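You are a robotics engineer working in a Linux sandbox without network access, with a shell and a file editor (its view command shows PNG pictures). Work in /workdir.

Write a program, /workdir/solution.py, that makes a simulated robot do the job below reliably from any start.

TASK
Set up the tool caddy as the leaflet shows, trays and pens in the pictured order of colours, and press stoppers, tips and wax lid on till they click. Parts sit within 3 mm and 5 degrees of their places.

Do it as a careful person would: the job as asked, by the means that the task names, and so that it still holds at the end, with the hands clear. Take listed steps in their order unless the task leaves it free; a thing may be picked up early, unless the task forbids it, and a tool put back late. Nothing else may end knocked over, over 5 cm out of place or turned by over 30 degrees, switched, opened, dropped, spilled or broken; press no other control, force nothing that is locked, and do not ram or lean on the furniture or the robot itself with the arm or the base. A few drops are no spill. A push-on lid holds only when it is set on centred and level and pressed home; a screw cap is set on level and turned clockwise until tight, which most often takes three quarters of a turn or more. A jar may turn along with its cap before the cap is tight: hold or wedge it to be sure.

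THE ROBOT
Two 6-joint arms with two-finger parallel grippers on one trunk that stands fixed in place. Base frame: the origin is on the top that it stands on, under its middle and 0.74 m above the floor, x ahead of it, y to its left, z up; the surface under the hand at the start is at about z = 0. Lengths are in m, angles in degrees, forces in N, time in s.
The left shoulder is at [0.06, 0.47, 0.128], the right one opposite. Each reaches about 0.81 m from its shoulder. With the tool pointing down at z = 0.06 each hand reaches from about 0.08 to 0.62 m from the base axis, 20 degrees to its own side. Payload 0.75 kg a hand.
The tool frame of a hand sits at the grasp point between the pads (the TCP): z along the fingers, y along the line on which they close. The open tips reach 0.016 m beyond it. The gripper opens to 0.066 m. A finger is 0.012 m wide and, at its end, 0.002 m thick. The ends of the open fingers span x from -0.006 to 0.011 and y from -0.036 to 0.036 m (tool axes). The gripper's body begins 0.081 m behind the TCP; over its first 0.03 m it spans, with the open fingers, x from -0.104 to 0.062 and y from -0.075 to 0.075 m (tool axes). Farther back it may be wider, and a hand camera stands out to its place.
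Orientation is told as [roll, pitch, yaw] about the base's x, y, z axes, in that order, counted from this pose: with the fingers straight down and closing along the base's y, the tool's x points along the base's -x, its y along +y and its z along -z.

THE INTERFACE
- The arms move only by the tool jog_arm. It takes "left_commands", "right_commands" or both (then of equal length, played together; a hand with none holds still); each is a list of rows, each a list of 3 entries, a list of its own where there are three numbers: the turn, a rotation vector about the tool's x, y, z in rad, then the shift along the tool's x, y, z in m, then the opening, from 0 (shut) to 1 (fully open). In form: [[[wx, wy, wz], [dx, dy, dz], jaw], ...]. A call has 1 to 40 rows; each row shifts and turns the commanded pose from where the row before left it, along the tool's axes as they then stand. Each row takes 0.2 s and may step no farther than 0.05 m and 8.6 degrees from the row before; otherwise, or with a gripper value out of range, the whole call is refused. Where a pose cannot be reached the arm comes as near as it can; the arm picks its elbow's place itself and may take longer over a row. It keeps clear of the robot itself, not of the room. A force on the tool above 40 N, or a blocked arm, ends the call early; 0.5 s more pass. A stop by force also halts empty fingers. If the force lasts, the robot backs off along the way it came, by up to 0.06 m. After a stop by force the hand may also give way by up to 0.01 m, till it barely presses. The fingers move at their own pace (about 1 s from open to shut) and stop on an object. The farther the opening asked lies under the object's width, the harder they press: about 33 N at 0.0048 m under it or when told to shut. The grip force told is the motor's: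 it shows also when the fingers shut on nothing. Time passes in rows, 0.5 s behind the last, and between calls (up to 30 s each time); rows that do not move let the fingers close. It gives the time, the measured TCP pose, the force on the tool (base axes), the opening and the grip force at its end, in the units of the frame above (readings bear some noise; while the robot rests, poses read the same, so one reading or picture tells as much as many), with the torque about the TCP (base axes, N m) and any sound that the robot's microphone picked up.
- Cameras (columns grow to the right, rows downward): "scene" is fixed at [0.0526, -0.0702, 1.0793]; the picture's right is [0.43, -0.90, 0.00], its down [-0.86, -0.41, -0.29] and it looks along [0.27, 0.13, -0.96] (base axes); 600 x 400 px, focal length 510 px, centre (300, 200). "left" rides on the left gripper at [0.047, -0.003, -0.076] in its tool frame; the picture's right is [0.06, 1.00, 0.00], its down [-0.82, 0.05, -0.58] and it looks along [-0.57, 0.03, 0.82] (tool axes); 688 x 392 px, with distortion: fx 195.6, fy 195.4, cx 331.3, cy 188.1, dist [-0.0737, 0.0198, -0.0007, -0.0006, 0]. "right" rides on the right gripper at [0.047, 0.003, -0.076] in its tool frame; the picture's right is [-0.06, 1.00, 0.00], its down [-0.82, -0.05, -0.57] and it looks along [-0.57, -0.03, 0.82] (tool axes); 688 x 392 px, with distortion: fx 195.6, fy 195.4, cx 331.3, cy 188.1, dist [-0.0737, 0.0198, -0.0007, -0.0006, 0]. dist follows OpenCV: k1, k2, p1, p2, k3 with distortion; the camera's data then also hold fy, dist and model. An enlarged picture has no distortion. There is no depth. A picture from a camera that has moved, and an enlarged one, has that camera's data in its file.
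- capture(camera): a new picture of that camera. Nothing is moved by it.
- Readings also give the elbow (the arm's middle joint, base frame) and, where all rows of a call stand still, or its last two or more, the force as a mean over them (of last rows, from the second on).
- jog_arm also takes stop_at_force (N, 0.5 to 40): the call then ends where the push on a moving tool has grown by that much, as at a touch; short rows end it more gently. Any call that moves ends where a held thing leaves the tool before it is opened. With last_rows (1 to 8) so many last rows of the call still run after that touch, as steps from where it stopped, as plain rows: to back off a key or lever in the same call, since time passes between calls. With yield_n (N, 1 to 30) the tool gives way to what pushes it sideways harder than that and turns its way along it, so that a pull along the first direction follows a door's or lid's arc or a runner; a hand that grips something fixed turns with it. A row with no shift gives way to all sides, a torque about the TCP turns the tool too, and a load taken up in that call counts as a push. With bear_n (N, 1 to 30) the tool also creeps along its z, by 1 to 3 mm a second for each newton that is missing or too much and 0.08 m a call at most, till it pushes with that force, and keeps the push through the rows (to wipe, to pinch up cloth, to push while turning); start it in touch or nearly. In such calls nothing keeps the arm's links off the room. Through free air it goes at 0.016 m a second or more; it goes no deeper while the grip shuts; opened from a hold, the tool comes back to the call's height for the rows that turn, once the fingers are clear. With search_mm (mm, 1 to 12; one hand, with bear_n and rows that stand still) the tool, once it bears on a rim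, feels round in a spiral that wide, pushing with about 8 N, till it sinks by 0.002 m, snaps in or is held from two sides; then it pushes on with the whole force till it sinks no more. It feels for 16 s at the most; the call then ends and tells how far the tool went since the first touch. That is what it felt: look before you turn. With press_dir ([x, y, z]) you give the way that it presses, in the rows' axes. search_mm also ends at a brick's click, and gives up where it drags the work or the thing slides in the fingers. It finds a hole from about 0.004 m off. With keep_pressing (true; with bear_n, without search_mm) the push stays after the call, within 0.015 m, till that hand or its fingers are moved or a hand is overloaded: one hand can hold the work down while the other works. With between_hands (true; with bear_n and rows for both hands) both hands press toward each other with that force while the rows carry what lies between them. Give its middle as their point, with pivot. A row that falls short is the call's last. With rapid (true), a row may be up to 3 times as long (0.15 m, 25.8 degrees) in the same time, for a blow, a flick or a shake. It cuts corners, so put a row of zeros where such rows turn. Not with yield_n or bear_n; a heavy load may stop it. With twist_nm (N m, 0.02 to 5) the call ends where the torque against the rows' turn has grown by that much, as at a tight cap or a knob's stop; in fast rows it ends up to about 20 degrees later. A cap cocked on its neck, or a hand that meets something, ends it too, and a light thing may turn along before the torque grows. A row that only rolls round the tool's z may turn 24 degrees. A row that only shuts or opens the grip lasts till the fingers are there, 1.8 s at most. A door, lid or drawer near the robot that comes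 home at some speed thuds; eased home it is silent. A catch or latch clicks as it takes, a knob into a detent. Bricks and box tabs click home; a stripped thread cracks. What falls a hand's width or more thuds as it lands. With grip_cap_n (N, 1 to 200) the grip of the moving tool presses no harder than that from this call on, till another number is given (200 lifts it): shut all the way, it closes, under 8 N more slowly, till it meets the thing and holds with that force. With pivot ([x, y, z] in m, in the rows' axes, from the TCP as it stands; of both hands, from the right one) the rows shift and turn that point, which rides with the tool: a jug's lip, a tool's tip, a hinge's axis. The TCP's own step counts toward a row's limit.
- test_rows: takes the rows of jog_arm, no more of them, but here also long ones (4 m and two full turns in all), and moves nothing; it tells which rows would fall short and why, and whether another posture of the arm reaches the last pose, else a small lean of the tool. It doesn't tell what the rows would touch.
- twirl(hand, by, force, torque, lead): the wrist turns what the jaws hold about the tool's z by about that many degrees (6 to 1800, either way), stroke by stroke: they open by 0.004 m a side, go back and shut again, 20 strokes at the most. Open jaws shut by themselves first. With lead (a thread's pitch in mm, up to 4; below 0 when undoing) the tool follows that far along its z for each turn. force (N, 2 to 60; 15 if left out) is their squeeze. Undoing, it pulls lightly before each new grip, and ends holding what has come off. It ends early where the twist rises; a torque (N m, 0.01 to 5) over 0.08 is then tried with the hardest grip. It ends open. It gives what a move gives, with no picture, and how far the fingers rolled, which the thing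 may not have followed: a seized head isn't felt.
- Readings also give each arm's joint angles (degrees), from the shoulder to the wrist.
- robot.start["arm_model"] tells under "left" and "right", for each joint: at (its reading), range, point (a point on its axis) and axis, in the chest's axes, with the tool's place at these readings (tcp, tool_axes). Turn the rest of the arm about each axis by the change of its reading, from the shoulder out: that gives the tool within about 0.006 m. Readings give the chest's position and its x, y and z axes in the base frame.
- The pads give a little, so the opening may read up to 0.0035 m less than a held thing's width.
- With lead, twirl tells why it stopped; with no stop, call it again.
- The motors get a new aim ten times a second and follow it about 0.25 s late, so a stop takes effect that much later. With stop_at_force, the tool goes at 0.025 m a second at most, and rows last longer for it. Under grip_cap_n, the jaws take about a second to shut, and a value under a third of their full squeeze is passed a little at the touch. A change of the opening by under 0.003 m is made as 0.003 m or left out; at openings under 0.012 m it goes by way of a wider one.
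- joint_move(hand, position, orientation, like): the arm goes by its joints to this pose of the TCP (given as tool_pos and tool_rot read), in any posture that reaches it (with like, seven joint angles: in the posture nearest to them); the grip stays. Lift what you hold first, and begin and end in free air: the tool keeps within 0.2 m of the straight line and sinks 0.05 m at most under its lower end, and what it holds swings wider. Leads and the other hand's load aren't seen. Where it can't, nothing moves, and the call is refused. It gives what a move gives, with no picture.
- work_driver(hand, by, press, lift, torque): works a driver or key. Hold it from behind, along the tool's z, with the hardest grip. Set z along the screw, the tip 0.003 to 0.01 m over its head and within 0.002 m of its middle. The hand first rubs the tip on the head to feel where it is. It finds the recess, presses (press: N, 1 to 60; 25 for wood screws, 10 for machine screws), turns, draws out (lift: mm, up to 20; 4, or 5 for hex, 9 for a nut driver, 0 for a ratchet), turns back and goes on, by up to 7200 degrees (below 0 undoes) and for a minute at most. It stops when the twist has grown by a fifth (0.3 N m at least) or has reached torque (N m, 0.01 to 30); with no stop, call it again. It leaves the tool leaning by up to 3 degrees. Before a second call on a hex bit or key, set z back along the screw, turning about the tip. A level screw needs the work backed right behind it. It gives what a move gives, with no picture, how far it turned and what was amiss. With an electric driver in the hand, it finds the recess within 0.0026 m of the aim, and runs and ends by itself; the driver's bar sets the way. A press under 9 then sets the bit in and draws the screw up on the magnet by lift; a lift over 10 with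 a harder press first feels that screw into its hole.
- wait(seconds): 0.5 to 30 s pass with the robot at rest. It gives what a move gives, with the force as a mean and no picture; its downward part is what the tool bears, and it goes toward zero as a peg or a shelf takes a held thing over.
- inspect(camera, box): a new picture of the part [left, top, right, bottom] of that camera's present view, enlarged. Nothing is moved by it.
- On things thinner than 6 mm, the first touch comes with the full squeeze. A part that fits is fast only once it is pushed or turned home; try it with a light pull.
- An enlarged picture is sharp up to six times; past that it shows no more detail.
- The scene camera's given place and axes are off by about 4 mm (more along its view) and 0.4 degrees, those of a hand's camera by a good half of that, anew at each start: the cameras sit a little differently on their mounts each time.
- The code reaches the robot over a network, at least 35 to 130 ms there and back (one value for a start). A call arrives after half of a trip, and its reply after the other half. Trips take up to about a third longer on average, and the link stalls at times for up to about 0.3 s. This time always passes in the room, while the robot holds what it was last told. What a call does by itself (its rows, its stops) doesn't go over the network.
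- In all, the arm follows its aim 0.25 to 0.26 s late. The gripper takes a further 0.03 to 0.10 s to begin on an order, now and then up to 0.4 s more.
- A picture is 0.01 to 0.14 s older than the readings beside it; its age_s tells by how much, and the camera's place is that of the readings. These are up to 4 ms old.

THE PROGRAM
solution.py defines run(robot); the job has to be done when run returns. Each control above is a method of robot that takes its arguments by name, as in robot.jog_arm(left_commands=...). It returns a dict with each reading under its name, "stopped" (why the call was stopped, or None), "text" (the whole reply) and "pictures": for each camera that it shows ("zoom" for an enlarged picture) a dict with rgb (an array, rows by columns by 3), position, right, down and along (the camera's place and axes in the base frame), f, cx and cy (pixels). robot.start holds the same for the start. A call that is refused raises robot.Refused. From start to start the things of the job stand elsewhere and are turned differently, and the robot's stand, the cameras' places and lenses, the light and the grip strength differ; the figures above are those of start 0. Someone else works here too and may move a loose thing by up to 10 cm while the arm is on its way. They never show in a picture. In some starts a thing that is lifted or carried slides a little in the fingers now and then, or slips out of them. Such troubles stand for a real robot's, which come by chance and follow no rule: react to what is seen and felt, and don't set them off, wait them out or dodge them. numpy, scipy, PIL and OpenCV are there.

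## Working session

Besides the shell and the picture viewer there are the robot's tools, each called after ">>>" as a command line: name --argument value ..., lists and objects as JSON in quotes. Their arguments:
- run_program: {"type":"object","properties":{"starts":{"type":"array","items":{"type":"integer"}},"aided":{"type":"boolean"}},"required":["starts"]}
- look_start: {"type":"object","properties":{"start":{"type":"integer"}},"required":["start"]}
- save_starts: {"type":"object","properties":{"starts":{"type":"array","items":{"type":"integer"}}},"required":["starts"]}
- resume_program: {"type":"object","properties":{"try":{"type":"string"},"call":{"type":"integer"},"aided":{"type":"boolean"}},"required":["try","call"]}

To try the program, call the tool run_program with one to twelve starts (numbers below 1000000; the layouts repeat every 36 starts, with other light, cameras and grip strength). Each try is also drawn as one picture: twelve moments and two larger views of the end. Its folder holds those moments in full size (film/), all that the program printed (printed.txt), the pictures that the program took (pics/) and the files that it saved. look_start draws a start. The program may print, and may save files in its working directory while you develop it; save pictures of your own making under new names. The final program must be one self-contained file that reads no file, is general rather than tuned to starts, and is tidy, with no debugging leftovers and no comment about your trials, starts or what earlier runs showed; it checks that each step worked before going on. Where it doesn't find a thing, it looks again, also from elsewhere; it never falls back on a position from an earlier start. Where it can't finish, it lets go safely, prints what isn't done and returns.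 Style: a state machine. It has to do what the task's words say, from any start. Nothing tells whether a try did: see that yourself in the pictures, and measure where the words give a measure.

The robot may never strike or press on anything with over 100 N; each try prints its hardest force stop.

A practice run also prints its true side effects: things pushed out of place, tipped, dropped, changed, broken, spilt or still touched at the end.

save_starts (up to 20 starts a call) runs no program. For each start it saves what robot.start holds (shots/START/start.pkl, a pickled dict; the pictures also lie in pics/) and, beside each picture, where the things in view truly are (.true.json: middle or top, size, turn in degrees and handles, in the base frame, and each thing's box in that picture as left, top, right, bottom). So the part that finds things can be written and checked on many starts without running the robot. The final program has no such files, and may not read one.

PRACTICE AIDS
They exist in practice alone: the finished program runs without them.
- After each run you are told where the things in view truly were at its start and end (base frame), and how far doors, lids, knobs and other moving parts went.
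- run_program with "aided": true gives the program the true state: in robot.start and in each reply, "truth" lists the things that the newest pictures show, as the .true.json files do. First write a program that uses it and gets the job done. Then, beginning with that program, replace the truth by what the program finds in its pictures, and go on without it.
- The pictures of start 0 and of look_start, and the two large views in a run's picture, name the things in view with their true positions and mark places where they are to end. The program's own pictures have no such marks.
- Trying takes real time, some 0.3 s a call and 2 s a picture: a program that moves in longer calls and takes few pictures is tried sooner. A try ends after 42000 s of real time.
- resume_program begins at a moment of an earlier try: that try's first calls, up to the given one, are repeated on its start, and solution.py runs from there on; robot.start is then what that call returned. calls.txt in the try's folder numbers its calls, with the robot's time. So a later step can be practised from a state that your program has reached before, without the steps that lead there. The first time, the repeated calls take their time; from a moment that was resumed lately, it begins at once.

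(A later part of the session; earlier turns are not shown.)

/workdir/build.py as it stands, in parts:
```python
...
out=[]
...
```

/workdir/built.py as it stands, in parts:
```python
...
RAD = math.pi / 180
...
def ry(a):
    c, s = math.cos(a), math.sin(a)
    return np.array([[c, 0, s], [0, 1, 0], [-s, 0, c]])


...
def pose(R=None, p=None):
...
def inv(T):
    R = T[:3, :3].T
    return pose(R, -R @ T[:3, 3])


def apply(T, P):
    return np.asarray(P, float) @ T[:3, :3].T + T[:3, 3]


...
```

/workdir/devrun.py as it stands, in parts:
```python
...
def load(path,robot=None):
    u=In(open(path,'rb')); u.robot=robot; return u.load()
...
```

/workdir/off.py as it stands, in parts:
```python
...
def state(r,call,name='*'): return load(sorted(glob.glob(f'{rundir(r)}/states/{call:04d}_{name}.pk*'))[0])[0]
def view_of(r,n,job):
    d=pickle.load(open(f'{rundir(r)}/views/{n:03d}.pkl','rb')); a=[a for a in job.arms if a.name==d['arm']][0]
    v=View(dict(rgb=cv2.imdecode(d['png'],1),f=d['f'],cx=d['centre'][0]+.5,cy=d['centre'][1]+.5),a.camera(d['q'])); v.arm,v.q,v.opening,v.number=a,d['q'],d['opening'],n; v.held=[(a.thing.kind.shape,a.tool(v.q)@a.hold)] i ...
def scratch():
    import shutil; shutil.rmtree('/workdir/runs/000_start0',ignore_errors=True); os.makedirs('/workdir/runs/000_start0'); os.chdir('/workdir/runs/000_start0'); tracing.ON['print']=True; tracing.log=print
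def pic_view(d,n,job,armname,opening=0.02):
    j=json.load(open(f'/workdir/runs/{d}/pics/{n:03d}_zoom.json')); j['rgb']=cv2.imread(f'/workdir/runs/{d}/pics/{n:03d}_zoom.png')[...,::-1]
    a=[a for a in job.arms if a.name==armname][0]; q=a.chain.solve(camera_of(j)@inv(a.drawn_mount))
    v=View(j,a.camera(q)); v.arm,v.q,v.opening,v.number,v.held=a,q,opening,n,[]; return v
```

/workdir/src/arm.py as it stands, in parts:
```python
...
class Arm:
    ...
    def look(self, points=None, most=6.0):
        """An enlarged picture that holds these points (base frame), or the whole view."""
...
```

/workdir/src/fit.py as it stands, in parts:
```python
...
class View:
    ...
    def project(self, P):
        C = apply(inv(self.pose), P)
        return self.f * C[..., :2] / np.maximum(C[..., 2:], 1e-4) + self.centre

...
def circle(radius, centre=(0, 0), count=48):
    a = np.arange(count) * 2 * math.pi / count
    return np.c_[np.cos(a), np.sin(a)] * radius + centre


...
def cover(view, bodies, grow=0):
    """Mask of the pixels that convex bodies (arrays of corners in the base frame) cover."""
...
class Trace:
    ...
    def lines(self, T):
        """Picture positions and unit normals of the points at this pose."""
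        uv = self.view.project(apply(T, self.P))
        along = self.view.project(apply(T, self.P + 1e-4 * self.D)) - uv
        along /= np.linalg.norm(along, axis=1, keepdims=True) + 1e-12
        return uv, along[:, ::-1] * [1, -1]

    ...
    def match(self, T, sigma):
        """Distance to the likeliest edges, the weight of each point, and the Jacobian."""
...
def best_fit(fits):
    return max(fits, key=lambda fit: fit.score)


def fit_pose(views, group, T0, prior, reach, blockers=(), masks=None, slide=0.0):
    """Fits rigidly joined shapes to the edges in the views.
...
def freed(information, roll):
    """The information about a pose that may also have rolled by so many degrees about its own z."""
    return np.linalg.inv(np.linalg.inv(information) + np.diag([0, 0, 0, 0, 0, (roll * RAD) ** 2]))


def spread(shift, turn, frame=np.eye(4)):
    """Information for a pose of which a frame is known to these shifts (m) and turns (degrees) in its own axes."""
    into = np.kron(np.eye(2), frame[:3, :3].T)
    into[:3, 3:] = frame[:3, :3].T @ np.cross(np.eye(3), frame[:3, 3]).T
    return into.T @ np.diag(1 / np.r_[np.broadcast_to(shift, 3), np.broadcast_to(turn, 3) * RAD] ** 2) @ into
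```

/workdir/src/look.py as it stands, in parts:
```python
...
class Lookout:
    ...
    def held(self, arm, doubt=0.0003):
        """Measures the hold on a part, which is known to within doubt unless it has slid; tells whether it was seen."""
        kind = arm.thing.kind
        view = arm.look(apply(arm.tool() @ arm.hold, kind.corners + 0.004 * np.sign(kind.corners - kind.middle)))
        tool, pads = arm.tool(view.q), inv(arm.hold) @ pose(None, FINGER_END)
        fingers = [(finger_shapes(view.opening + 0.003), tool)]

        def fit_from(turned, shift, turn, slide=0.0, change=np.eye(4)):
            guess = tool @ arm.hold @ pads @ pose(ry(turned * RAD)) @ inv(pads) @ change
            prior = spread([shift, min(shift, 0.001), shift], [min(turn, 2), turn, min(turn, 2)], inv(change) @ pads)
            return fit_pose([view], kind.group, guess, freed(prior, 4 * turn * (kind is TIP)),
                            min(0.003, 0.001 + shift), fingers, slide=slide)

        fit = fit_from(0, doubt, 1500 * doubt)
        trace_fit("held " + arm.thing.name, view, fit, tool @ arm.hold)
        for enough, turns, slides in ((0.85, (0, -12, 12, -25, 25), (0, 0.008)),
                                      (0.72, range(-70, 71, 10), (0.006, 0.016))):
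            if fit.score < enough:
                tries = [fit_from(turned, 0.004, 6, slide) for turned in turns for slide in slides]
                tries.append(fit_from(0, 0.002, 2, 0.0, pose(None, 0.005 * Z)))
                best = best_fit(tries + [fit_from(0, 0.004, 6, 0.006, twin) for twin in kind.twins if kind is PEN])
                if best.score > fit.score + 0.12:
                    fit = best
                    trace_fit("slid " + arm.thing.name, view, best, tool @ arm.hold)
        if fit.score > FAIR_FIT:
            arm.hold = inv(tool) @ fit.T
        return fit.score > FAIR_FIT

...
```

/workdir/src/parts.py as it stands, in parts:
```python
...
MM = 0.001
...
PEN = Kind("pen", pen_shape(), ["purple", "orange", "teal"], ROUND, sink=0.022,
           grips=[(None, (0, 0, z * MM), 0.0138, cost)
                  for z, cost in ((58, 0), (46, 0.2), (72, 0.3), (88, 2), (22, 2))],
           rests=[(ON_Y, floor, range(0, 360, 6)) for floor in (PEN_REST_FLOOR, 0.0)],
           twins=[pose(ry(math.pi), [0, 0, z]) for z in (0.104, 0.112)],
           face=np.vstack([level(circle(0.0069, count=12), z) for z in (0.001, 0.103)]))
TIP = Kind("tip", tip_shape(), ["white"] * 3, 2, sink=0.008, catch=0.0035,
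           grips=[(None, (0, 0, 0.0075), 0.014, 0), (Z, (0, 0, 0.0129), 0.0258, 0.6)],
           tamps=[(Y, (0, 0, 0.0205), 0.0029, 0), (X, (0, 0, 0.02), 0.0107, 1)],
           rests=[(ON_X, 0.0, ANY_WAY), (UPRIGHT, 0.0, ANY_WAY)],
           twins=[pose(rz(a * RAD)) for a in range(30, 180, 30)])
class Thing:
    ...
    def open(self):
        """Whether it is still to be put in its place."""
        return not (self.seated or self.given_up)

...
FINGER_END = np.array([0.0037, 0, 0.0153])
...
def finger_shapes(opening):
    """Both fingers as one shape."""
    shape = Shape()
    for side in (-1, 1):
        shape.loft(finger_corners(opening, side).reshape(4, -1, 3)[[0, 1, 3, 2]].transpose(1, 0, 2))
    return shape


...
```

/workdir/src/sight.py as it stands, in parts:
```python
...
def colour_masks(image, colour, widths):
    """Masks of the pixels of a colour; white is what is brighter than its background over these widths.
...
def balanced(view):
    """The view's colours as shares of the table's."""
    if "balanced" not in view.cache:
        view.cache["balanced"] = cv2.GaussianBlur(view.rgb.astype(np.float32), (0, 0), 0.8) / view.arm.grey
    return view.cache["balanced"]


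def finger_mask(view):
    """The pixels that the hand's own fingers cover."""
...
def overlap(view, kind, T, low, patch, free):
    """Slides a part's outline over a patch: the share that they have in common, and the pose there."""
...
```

```bash
cd /workdir && cat runs/058_*/trace.txt runs/055_*/trace.txt | grep -E "fit [0-9]+_held-(purple|orange|teal)-pen" | awk '{for(i=1;i<=NF;i++) if($i ~ /_held-/){split($i,a,"-"); print a[2], int($(i+1)*20)/20}}' | sort | uniq -c | awk '{printf "%s %s:%s  ", $2,$3,$1}'; echo; grep -E "_slid-(purple|orange|teal)-pen" -B1 runs/05[4-8]_*/trace.txt | cut -c6-150 | head -30
cat > t57.py <<'E'
from off import *
job=state('58:3320',415,'insert'); scratch(); tracing.ON['print']=False
fs=sorted((int(f.split('/')[-1].split('_')[0]) for f in glob.glob('/workdir/runs/071_start5170/pics/*_zoom.png')))
arm=job.arms[1]; ims=[]
for k in (137,139):
    v=pic_view('071_start5170',fs[k-1],job,'right',0.013)
    tool=arm.tool(v.q); fingers=[(finger_shapes(v.opening+0.003),tool)]
    for z in (58,72):
        hold=pose(ry(135*RAD),FINGER_END-0.0015*Z+[0,0.0013,0])@pose(None,[0,0,-z*MM]); pads=inv(hold)@pose(None,FINGER_END)
        f=fit_pose([v],PEN.group,tool@hold,spread([0.004,0.002,0.004],[2,6,2],pads),0.003,fingers,slide=0.004)
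        h=inv(tool)@f.T; print(k,z,f'{f.score:.2f}',apply(inv(h),FINGER_END)*1000,h[:3,2])
        im=cv2.resize(cv2.convertScaleAbs(v.rgb,alpha=1.4),None,fx=2,fy=2); t=f.traces[0]; w=t.match(f.T,1.0)[1]/t.weight
        for (u,x),g in zip(t.lines(f.T)[0],w): cv2.circle(im,(int(2*u+1),int(2*x+1)),2,(0,255,0) if g>0.4 else (255,0,0),-1)
        ims.append(im[260:,500:860])
cv2.imwrite('/workdir/v/a.png',np.hstack(ims)[...,::-1])
E
python t57.py
```

```text
orange 0.65:1  orange 0.7:8  orange 0.75:12  orange 0.8:8  orange 0.85:4  orange 0.9:1  purple 0.7:8  purple 0.75:8  purple 0.8:8  purple 0.85:6  purple 0.9:9  purple 0.95:7  teal 0.7:2  teal 0.75:14  teal 0.8:7  teal 0.85:9  teal 0.9:4  
055_start3098/trace.txt-    . fit 154_held-orange-pen 0.66 [-0.0 0.0 -0.4][-0.0 0.2 -0.0]
055_start3098/trace.txt:    . fit 154_slid-orange-pen 0.80 [-0.4 0.0 1.8][0.3 0.2 -0.3]

055_start3135/trace.txt-    . fit 148_held-purple-pen 0.71 [0.2 -0.3 -0.2][0.6 -0.1 0.1]
055_start3135/trace.txt:    . fit 148_slid-purple-pen 0.86 [4.0 -1.6 0.6][-8.4 2.1 -0.0]

058_start3209/trace.txt-    . fit 134_held-orange-pen 0.70 [-0.2 -0.0 0.2][0.0 0.2 0.0]
058_start3209/trace.txt:    . fit 134_slid-orange-pen 0.83 [-0.5 -0.3 2.4][0.4 -0.0 -1.1]

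058_start3246/trace.txt-    . fit 137_held-orange-pen 0.70 [-0.1 0.1 -0.0][0.0 0.1 -0.1]
058_start3246/trace.txt:    . fit 137_slid-orange-pen 0.86 [-0.3 -0.1 1.2][-0.1 0.2 -2.6]

058_start3357/trace.txt-    . fit 134_held-purple-pen 0.73 [0.1 -0.1 -0.1][0.1 -0.5 0.1]
058_start3357/trace.txt:    . fit 134_slid-purple-pen 0.86 [0.2 -0.1 -0.1][0.2 -0.7 1.1]

058_start3357/trace.txt-    . fit 141_held-orange-pen 0.77 [0.1 0.2 -0.0][0.1 -0.1 0.0]
058_start3357/trace.txt:    . fit 141_slid-orange-pen 0.90 [-0.3 0.8 3.8][-0.5 -0.5 8.7]

058_start3505/trace.txt-    . fit 130_held-purple-pen 0.72 [-2.2 -0.5 -0.2][0.2 0.5 -0.5]
058_start3505/trace.txt:    . fit 130_slid-purple-pen 0.88 [-2.5 -0.9 -1.4][-2.1 0.9 -0.9]

058_start3542/trace.txt-    . fit 133_held-orange-pen 0.71 [-0.2 0.1 0.5][0.2 -0.0 0.0]
058_start3542/trace.txt:    . fit 133_slid-orange-pen 0.86 [-0.4 -0.1 2.8][0.3 -0.1 1.7]
137 58 0.71 [-2.5214 -1.6289 55.0358] [ 0.7116  0.0033 -0.7025]
137 72 0.66 [-2.4272 -1.5578 65.5162] [ 0.6946 -0.     -0.7194]
139 58 0.77 [-3.2643 -1.5799 52.3481] [ 0.7043  0.0029 -0.7099]
139 72 0.71 [-2.6109 -1.7139 67.0659] [ 0.6885  0.0089 -0.7252]
```

View /workdir/v/a.png

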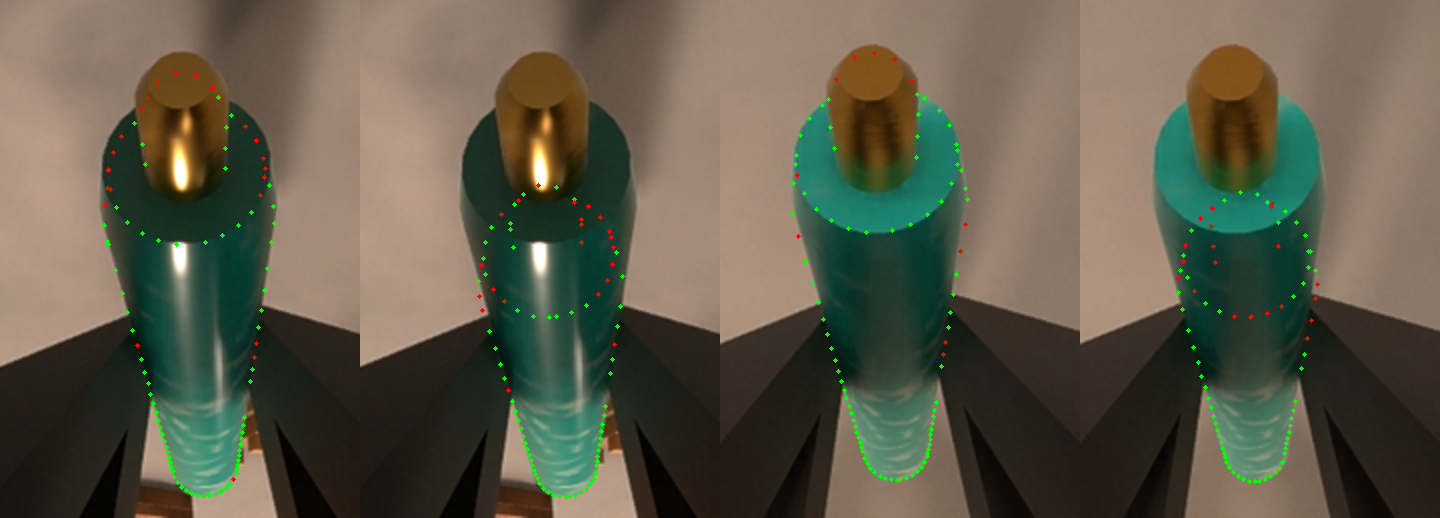

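```bash
cd /workdir && grep -n "def colour_masks" -B14 -A24 src/sight.py; grep -n "def judged" -A32 src/sight.py; grep -n "def finger_mask" -A10 src/sight.py
```

```text
24-    """The brightness with everything bright that is narrower than size pixels taken out."""
25-    shrink = max(1.0, size / 15)
26-    small = cv2.resize(value, None, fx=1 / shrink, fy=1 / shrink, interpolation=cv2.INTER_AREA)
27-    disc = cv2.getStructuringElement(cv2.MORPH_ELLIPSE, (int(size / shrink) | 1,) * 2)
28-    return cv2.resize(cv2.morphologyEx(small, cv2.MORPH_OPEN, disc), value.shape[::-1]) + 0.02
29-
30-
31-def likeness(image, colour):
32-    """How much each pixel of a balanced image looks like a colour, from 0 to 1."""
33-    hue, saturation, value = hsv(image)
34-    _, span, least = COLOURS[colour]
35-    return ramp(-hue_gap(hue, colour), -span, 6) * ramp(saturation, least, 0.1) * ramp(value, 0.16, 0.08)
36-
37-
38:def colour_masks(image, colour, widths):
39-    """Masks of the pixels of a colour; white is what is brighter than its background over these widths.
40-
41-    Shaded wood can be as saturated as orange, but it has less red over its green.
42-    """
43-    hue, saturation, value = hsv(image)
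44-    if colour == "orange":
45-        return [(hue_gap(hue, colour) < 14) & (image[..., 0] - image[..., 1] > 0.13 + 0.26 * value)]
46-    if colour != "white":
47-        return [likeness(image, colour) > 0.5]
48-    lifts = [value / background(value, width) * (saturation < 0.24) * (value > 0.4) for width in widths]
49-    return [lift > least for lift in lifts for least in (1.14, 1.35)]
50-
51-
52-def table_grey(views):
53-    """The table's colour in one camera: the commonest in its views of the table."""
54-    pixels = np.vstack([v.rgb[::8, ::8].reshape(-1, 3) for v in views]).astype(np.float32) + 1
55-    pixels = pixels[pixels.sum(1) > 0.6 * np.median(pixels.sum(1))]
56-    cast = np.log(pixels[:, [0, 2]] / pixels[:, 1:2])
57-    middle = np.median(cast, 0)
58-    for radius in (0.2, 0.15, 0.1, 0.1, 0.07):
59-        near = np.linalg.norm(cast - middle, axis=1) < radius
60-        middle = cast[near].mean(0)
61-    return (np.exp([middle[0], 0, middle[1]]) * np.median(pixels[near, 1])).astype(np.float32)
62-
380:def judged(view, kind, fit, share, mask):
381-    """The best of a fit and its twins, with a merit of up to 2.3 and its lead over the next best way to lie."""
382-    twins = [fit] + [fit_resting(view, kind, fit.T @ twin, 0.002, mask) for twin in kind.twins]
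383-    fit = best_fit(twins)
384-    others = [f.score for f in twins if gap(kind.nearest(f.T, fit.T), fit.T)[1] > 40 * RAD]
385-    fit.lead = fit.score - max(others, default=0)
386-    uv = view.project(apply(fit.T, kind.skin))
387-    too_hidden = (0.3 if kind.long else 0.8) - (view.inside(uv) & (sample(mask, uv) == 0)).mean()
388-    fit.merit = fit.score + share + 0.3 * on_its_ground(view, kind, fit.T) - max(0.0, too_hidden)
389-    return fit
390-
391-
392-def sightings(view, kind, colour, mask, rests, near=None, within=0.13):
393-    """Fits of a part to the patches of its colour; the usual way of resting is favoured."""
394-    found = []
395-    for patch in patches(view, kind, colour, mask):
396-        if near is not None and np.linalg.norm((view.on_level(patch[-1], near[2]) - near)[:2]) > within:
397-            continue
398-        guesses = [(share, T, 0.1 * (rest is kind.rests[0]))
399-                   for rest in rests for share, T in outline_guesses(view, kind, rest, patch)]
400-        if kind is PEN:
401-            guesses = [(share, T, 0.1) for share, T, _ in guesses if on_its_ground(view, kind, T) > 0.4]
402-        most = max((share for share, _, _ in guesses), default=0)
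403-        fits = [(fit_resting(view, kind, T, 0.003, mask), share, usual)
404-                for share, T, usual in guesses if share > most - 0.15 - usual]
405-        if fits:
406-            fit, share, usual = max(fits, key=lambda f: f[0].score + 0.5 * f[1] + f[2])
407-            found.append(judged(view, kind, fit, share + usual - 0.1, mask))
408-    return found
71:def finger_mask(view):
72-    """The pixels that the hand's own fingers cover."""
73-    if "fingers" not in view.cache:
74-        tool = view.pose @ inv(view.arm.mount)
75-        heights = np.r_[FINGER[:-1, 0], -0.06, -0.08]
76-        view.cache["fingers"] = cover(view, [apply(tool, finger_corners(view.opening, side, heights[k:k + 2]))
77-                                             for side in (-1, 1) for k in range(4)], 6)
78-    return view.cache["fingers"]
79-
80-
81-def flatten(views, plane, shape, cell, masks=None):
```

```bash
cd /workdir && sed -n 10,22p src/sight.py; rm -rf src_bak5; cp -r src src_bak5 && cat > e1.py <<'E'
def sub(path, old, new):
    s = open(path).read(); assert s.count(old) == 1, (path, old, s.count(old)); open(path, 'w').write(s.replace(old, new))
S, L = 'src/sight.py', 'src/look.py'
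sub(S, '''def flatten(views''', '''def overlap(view, thing, T):
    """How well the outline of a held part at a pose agrees with the pixels of its colour, from 0 to 1."""
    free = finger_mask(view) == 0
    if thing.colour not in view.cache:
        view.cache[thing.colour] = colour_masks(balanced(view), thing.colour, ())[0] & free
    seen, drawn = view.cache[thing.colour], (cover(view, [apply(T, thing.kind.face)]) > 0) & free
    return (seen & drawn).sum() / ((seen | drawn).sum() + 1)


def flatten(views''')
sub(L, '''            return fit_pose([view], kind.group, guess, freed(prior, 4 * turn * (kind is TIP)),
                            min(0.003, 0.001 + shift), fingers, slide=slide)
''', '''            found = fit_pose([view], kind.group, guess, freed(prior, 4 * turn * (kind is TIP)),
                             min(0.003, 0.001 + shift), fingers, slide=slide)
            # A pen's marbling gives false edges, so its colour has to bear the fit out.
            found.merit = found.score + (overlap(view, arm.thing, found.T) if kind is PEN else 0)
            return found
''')
sub(L, '''                best = best_fit(tries + [fit_from(0, 0.004, 6, 0.006, twin) for twin in kind.twins if kind is PEN])
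                if best.score > fit.score + 0.12:
''', '''                tries += [fit_from(0, 0.004, 6, 0.006, twin) for twin in kind.twins if kind is PEN]
                best = max(tries, key=lambda f: f.merit)
                if best.merit > fit.merit + 0.12:
''')
E
python e1.py; cat > t58.py <<'E'
from off import *
import look as LK, sight
mode=sys.argv[1]; real=sight.overlap
W=float(mode); LK.overlap=lambda *a: W*real(*a)
scratch(); tracing.ON['print']=False
rng=np.random.default_rng(0); cases=[]
for d in sorted(glob.glob('/workdir/runs/058_*')):
    for f in sorted(glob.glob(d+'/states/*_align.pkl')):
        job,_,_,n=load(f)
        if job.thing.kind is PEN: cases.append((job,view_of('58:'+d[-4:],n+1,job),d[-4:]+job.thing.colour,None))
fs=sorted((int(f.split('/')[-1].split('_')[0]) for f in glob.glob('/workdir/runs/071_start5170/pics/*_zoom.png')))
for k in (137,139):
    job=state('58:3320',460,'align'); assert job.thing.colour=='teal' and job.arm.name=='right'
    job.arm.hold=pose(ry(135*RAD),FINGER_END-0.0015*Z+[0,0.0015,0])@pose(None,[0.002,0,-0.048])
    cases.append((job,pic_view('071_start5170',fs[k-1],job,'right',0.013),f'fail{k}',10))
err=lambda A,B: max(np.linalg.norm(apply(A,[0,0,z])-apply(B,[0,0,z])) for z in (0,0.104))*1000
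E={0:[],1:[],2:[]}; ov=[]
for job,v,name,more in cases:
    arm=job.arm; ref=arm.hold.copy(); arm.look=lambda *a,v=v: v
    ov.append(real(v,job.thing,arm.tool(v.q)@ref)); out=[]
    for lvl in [0,1,2]+[1]*(more or 0):
        s=[0,0.0015,0.005][lvl]; pads=inv(ref)@pose(None,FINGER_END)
        arm.hold=ref@pads@pose(ry(rng.normal()*s*1500*RAD),rng.normal(size=3)*[s,0.0003*(lvl>0),s])@inv(pads)
        job.lookout.held(arm,doubt=0.001 if lvl else 0.0003); e=err(arm.hold,ref); out.append(round(e,1))
        if not more: E[lvl].append(e)
    if more: print(name,out,round(ov[-1],2))
print('overlap',np.percentile(ov,[0,10,50,100]).round(2))
for k,e in E.items(): print(W,k,len(e),np.percentile(e,[50,75,90,100]).round(1),(np.array(e)>8).sum())
E
(timeout 560 python t58.py 0 > a.txt 2>&1 &) ; sleep 3; timeout 550 python t58.py 1 > b.txt 2>&1; sleep 15; cat a.txt b.txt
```

```text
def ramp(x, middle, width):
    return np.clip(0.5 + (x - middle) / width, 0, 1)


def hsv(image):
    return cv2.split(cv2.cvtColor(np.ascontiguousarray(image, np.float32), cv2.COLOR_RGB2HSV))


def hue_gap(hue, colour):
    return np.abs((hue - COLOURS[colour][0] + 180) % 360 - 180)


Traceback (most recent call last):
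  File "/workdir/t58.py", line 20, in <module>
    ov.append(real(v,job.thing,arm.tool(v.q)@ref)); out=[]
              ~~~~^^^^^^^^^^^^^^^^^^^^^^^^^^^^^^^
TypeError: overlap() missing 3 required positional arguments: 'low', 'patch', and 'free'
Traceback (most recent call last):
  File "/workdir/t58.py", line 20, in <module>
    ov.append(real(v,job.thing,arm.tool(v.q)@ref)); out=[]
              ~~~~^^^^^^^^^^^^^^^^^^^^^^^^^^^^^^^
TypeError: overlap() missing 3 required positional arguments: 'low', 'patch', and 'free'
```

```bash
cd /workdir && grep -n "def overlap" -A7 src/sight.py | tail -9; grep -n "\.grey" src/*.py; sed -i 's/^def overlap(view, thing, T):/def colour_match(view, thing, T):/; s/colour_masks(balanced(view), thing.colour, ())/colour_masks(view.rgb \/ view.arm.grey, thing.colour, ())/' src/sight.py; sed -i 's/(overlap(view, arm.thing/(colour_match(view, arm.thing/' src/look.py; sed -i 's/sight.overlap/sight.colour_match/; s/LK.overlap/LK.colour_match/' t58.py
(timeout 560 python t58.py 0 > a.txt 2>&1 &) ; sleep 3; timeout 550 python t58.py 1 > b.txt 2>&1; sleep 15; cat a.txt b.txt
```

```text
--
323:def overlap(view, kind, T, low, patch, free):
324-    """Slides a part's outline over a patch: the share that they have in common, and the pose there."""
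325-    corners = outline(view, kind, T)
326-    shrink = min(1.0, 40 / np.ptp(corners, axis=0).max())
327-    origin = corners.min(0) - 1 / shrink
328-    stencil = np.zeros(tuple((np.ptp(corners, axis=0) * shrink + 3).astype(int)[::-1]), np.uint8)
329-    cv2.fillConvexPoly(stencil, np.round((corners - origin) * shrink * 16).astype(np.int32), 1, shift=4)
330-    stencil = stencil.astype(np.float32)
src/arm.py:32:        self.grey = self.thing = self.hold = self.goal = None
src/look.py:28:            if arm.grey is None:
src/look.py:29:                arm.grey = table_grey([v for v in views if v.arm is arm])
src/sight.py:67:        view.cache["balanced"] = cv2.GaussianBlur(view.rgb.astype(np.float32), (0, 0), 0.8) / view.arm.grey
fail137 [np.float64(39.4), np.float64(49.1), np.float64(44.2), np.float64(110.9), np.float64(49.6), np.float64(48.1), np.float64(43.8), np.float64(26.5), np.float64(4.5), np.float64(4.0), np.float64(50.1), np.float64(4.4), np.float64(4.5)] 0.42
fail139 [np.float64(12.2), np.float64(35.7), np.float64(39.3), np.float64(5.8), np.float64(5.8), np.float64(111.3), np.float64(11.0), np.float64(26.2), np.float64(37.5), np.float64(4.4), np.float64(5.3), np.float64(36.0), np.float64(6.0)] 0.5
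overlap [0.2  0.43 0.64 0.88]
0.0 0 38 [0.4 0.7 1.3 4.3] 0
0.0 1 38 [  2.3   3.9  58.2 108.7] 6
0.0 2 38 [  6.   26.5 107.1 113.8] 16
fail137 [np.float64(11.8), np.float64(12.8), np.float64(11.5), np.float64(110.9), np.float64(107.9), np.float64(110.5), np.float64(109.2), np.float64(108.7), np.float64(4.5), np.float64(4.0), np.float64(110.5), np.float64(4.4), np.float64(4.5)] 0.42
fail139 [np.float64(111.0), np.float64(110.8), np.float64(110.6), np.float64(5.8), np.float64(5.8), np.float64(111.3), np.float64(11.0), np.float64(5.0), np.float64(110.6), np.float64(4.4), np.float64(5.3), np.float64(110.5), np.float64(6.0)] 0.5
overlap [0.2  0.43 0.64 0.88]
1.0 0 38 [0.3 0.6 0.8 1.3] 0
1.0 1 38 [  2.3   5.4 105.9 108.7] 9
1.0 2 38 [  7.  105.8 107.1 113.8] 18
```

```bash
cd /workdir && sed -n 64,69p src/sight.py; sed -n 4,9p src/sight.py; sed -n 1,15p t58.py > t59.py && cat >> t59.py <<'E'
cases.sort(key=lambda c: real(c[1],c[0].thing,c[0].arm.tool(c[1].q)@c[0].arm.hold))
ims=[]
for job,v,name,more in cases[:6]+cases[8::6]:
    T=job.arm.tool(v.q)@job.arm.hold; im=cv2.convertScaleAbs(v.rgb,alpha=1.3)
    for m,c in ((finger_mask(v),(0,0,255)),(v.cache[job.thing.colour],(255,255,0)),(cover(v,[apply(T,PEN.face)]),(255,0,0))):
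        cv2.drawContours(im,cv2.findContours(m.astype(np.uint8),cv2.RETR_LIST,cv2.CHAIN_APPROX_NONE)[0],-1,c,1)
    x=int(np.clip(v.project(apply(T,PEN.middle))[0],115,v.width-115)); im=im[:,x-115:x+115].copy(); cv2.putText(im,f'{name} {real(v,job.thing,T):.2f}',(2,14),0,0.5,(255,255,255),1); ims.append(cv2.resize(im,(230,390)))
cv2.imwrite('/workdir/v/a.png',np.vstack([np.hstack(ims[:6]),np.hstack(ims[6:12])])[...,::-1])
E
python t59.py 1
```

```text
def balanced(view):
    """The view's colours as shares of the table's."""
    if "balanced" not in view.cache:
        view.cache["balanced"] = cv2.GaussianBlur(view.rgb.astype(np.float32), (0, 0), 0.8) / view.arm.grey
    return view.cache["balanced"]


# Hue (degrees), the spread allowed in it, and the least saturation, with the table taken as grey.
COLOURS = {"pink": (-33, 15, 0.25), "wax": (-13, 13, 0.4), "red": (-1, 12, 0.5), "orange": (25, 11, 0.66),
           "wood": (28, 13, 0.3), "yellow": (53, 12, 0.5), "green": (130, 28, 0.3), "teal": (180, 22, 0.3),
           "blue": (227, 20, 0.35), "purple": (270, 22, 0.35)}
```

View /workdir/v/a.png

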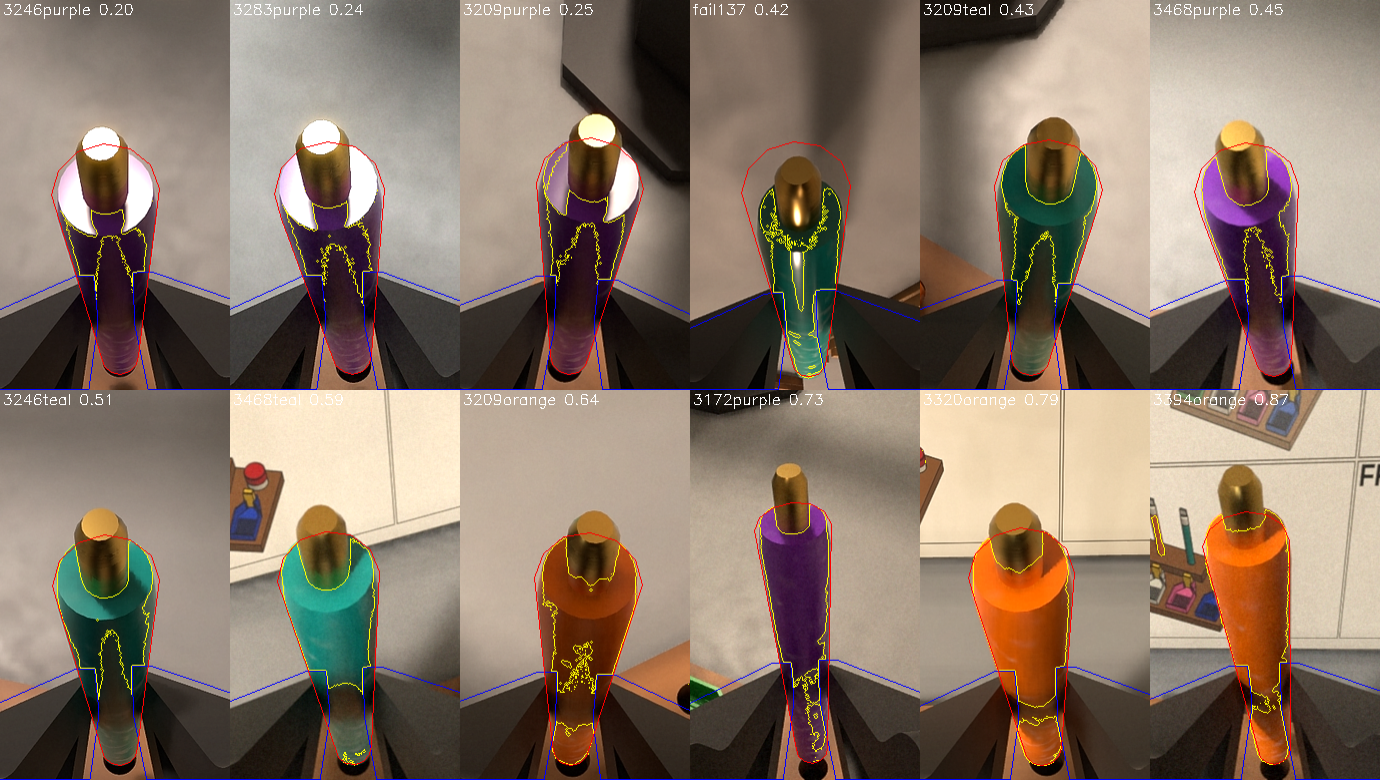

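```bash
cd /workdir && cmp solution.py built_069.py && echo same && ls && ls -d */ | head -50 && diff -r src src_bak5 | head -80
```

```text
same
__pycache__
a.txt
b.txt
build.py
built.py
built_039.py
built_045.py
built_059.py
built_065.py
built_069.py
cal.pkl
cal2.pkl
cal3.pkl
chk.py
conf.json
dev.py
devrun.py
dg.py
e1.py
ed.py
exp1.py
fv.py
leaf.pkl
log7.pkl
mont.py
names.py
off.py
pics
probe.py
probe2.pkl
pv.py
refine.py
replay.py
rs.py
runs
shapes_dev.py
shots
solution.py
src
src_bak1
src_bak2
src_bak3
src_bak4
src_bak5
start0
stat0.pkl
stat1.pkl
stub.py
t1.py
t10.py
t11.py
t12.py
t13.py
t14.py
t15.py
t16.py
t17.py
t18.py
t19.py
t2.py
t20.py
t21.py
t22.py
t23.py
t24.py
t25.py
t26.py
t27.py
t28.py
t29.py
t3.py
t30.py
t31.py
t32.py
t33.py
t34.py
t35.py
t36.py
t37.py
t38.py
t39.py
t4.py
t40.py
t41.py
t42.py
t43.py
t44.py
t45.py
t46.py
t47.py
t48.py
t49.py
t5.py
t50.py
t51.py
t52.py
t53.py
t54.py
t55.py
t56.py
t57.py
t58.py
t59.py
t6.py
t7.py
t8.py
t9.py
tr.sh
truthlist.py
v
vw.py
walls.pkl
__pycache__/
pics/
runs/
shots/
src/
src_bak1/
src_bak2/
src_bak3/
src_bak4/
src_bak5/
start0/
v/
diff -r src/look.py src_bak5/look.py
219,223c219,220
<             found = fit_pose([view], kind.group, guess, freed(prior, 4 * turn * (kind is TIP)),
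<                              min(0.003, 0.001 + shift), fingers, slide=slide)
<             # A pen's marbling gives false edges, so its colour has to bear the fit out.
<             found.merit = found.score + (colour_match(view, arm.thing, found.T) if kind is PEN else 0)
<             return found
---
>             return fit_pose([view], kind.group, guess, freed(prior, 4 * turn * (kind is TIP)),
>                             min(0.003, 0.001 + shift), fingers, slide=slide)
232,234c229,230
<                 tries += [fit_from(0, 0.004, 6, 0.006, twin) for twin in kind.twins if kind is PEN]
<                 best = max(tries, key=lambda f: f.merit)
<                 if best.merit > fit.merit + 0.12:
---
>                 best = best_fit(tries + [fit_from(0, 0.004, 6, 0.006, twin) for twin in kind.twins if kind is PEN])
>                 if best.score > fit.score + 0.12:
diff -r src/sight.py src_bak5/sight.py
81,89d80
< def colour_match(view, thing, T):
<     """How well the outline of a held part at a pose agrees with the pixels of its colour, from 0 to 1."""
<     free = finger_mask(view) == 0
<     if thing.colour not in view.cache:
<         view.cache[thing.colour] = colour_masks(view.rgb / view.arm.grey, thing.colour, ())[0] & free
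<     seen, drawn = view.cache[thing.colour], (cover(view, [apply(T, thing.kind.face)]) > 0) & free
<     return (seen & drawn).sum() / ((seen | drawn).sum() + 1)
< 
< 
```

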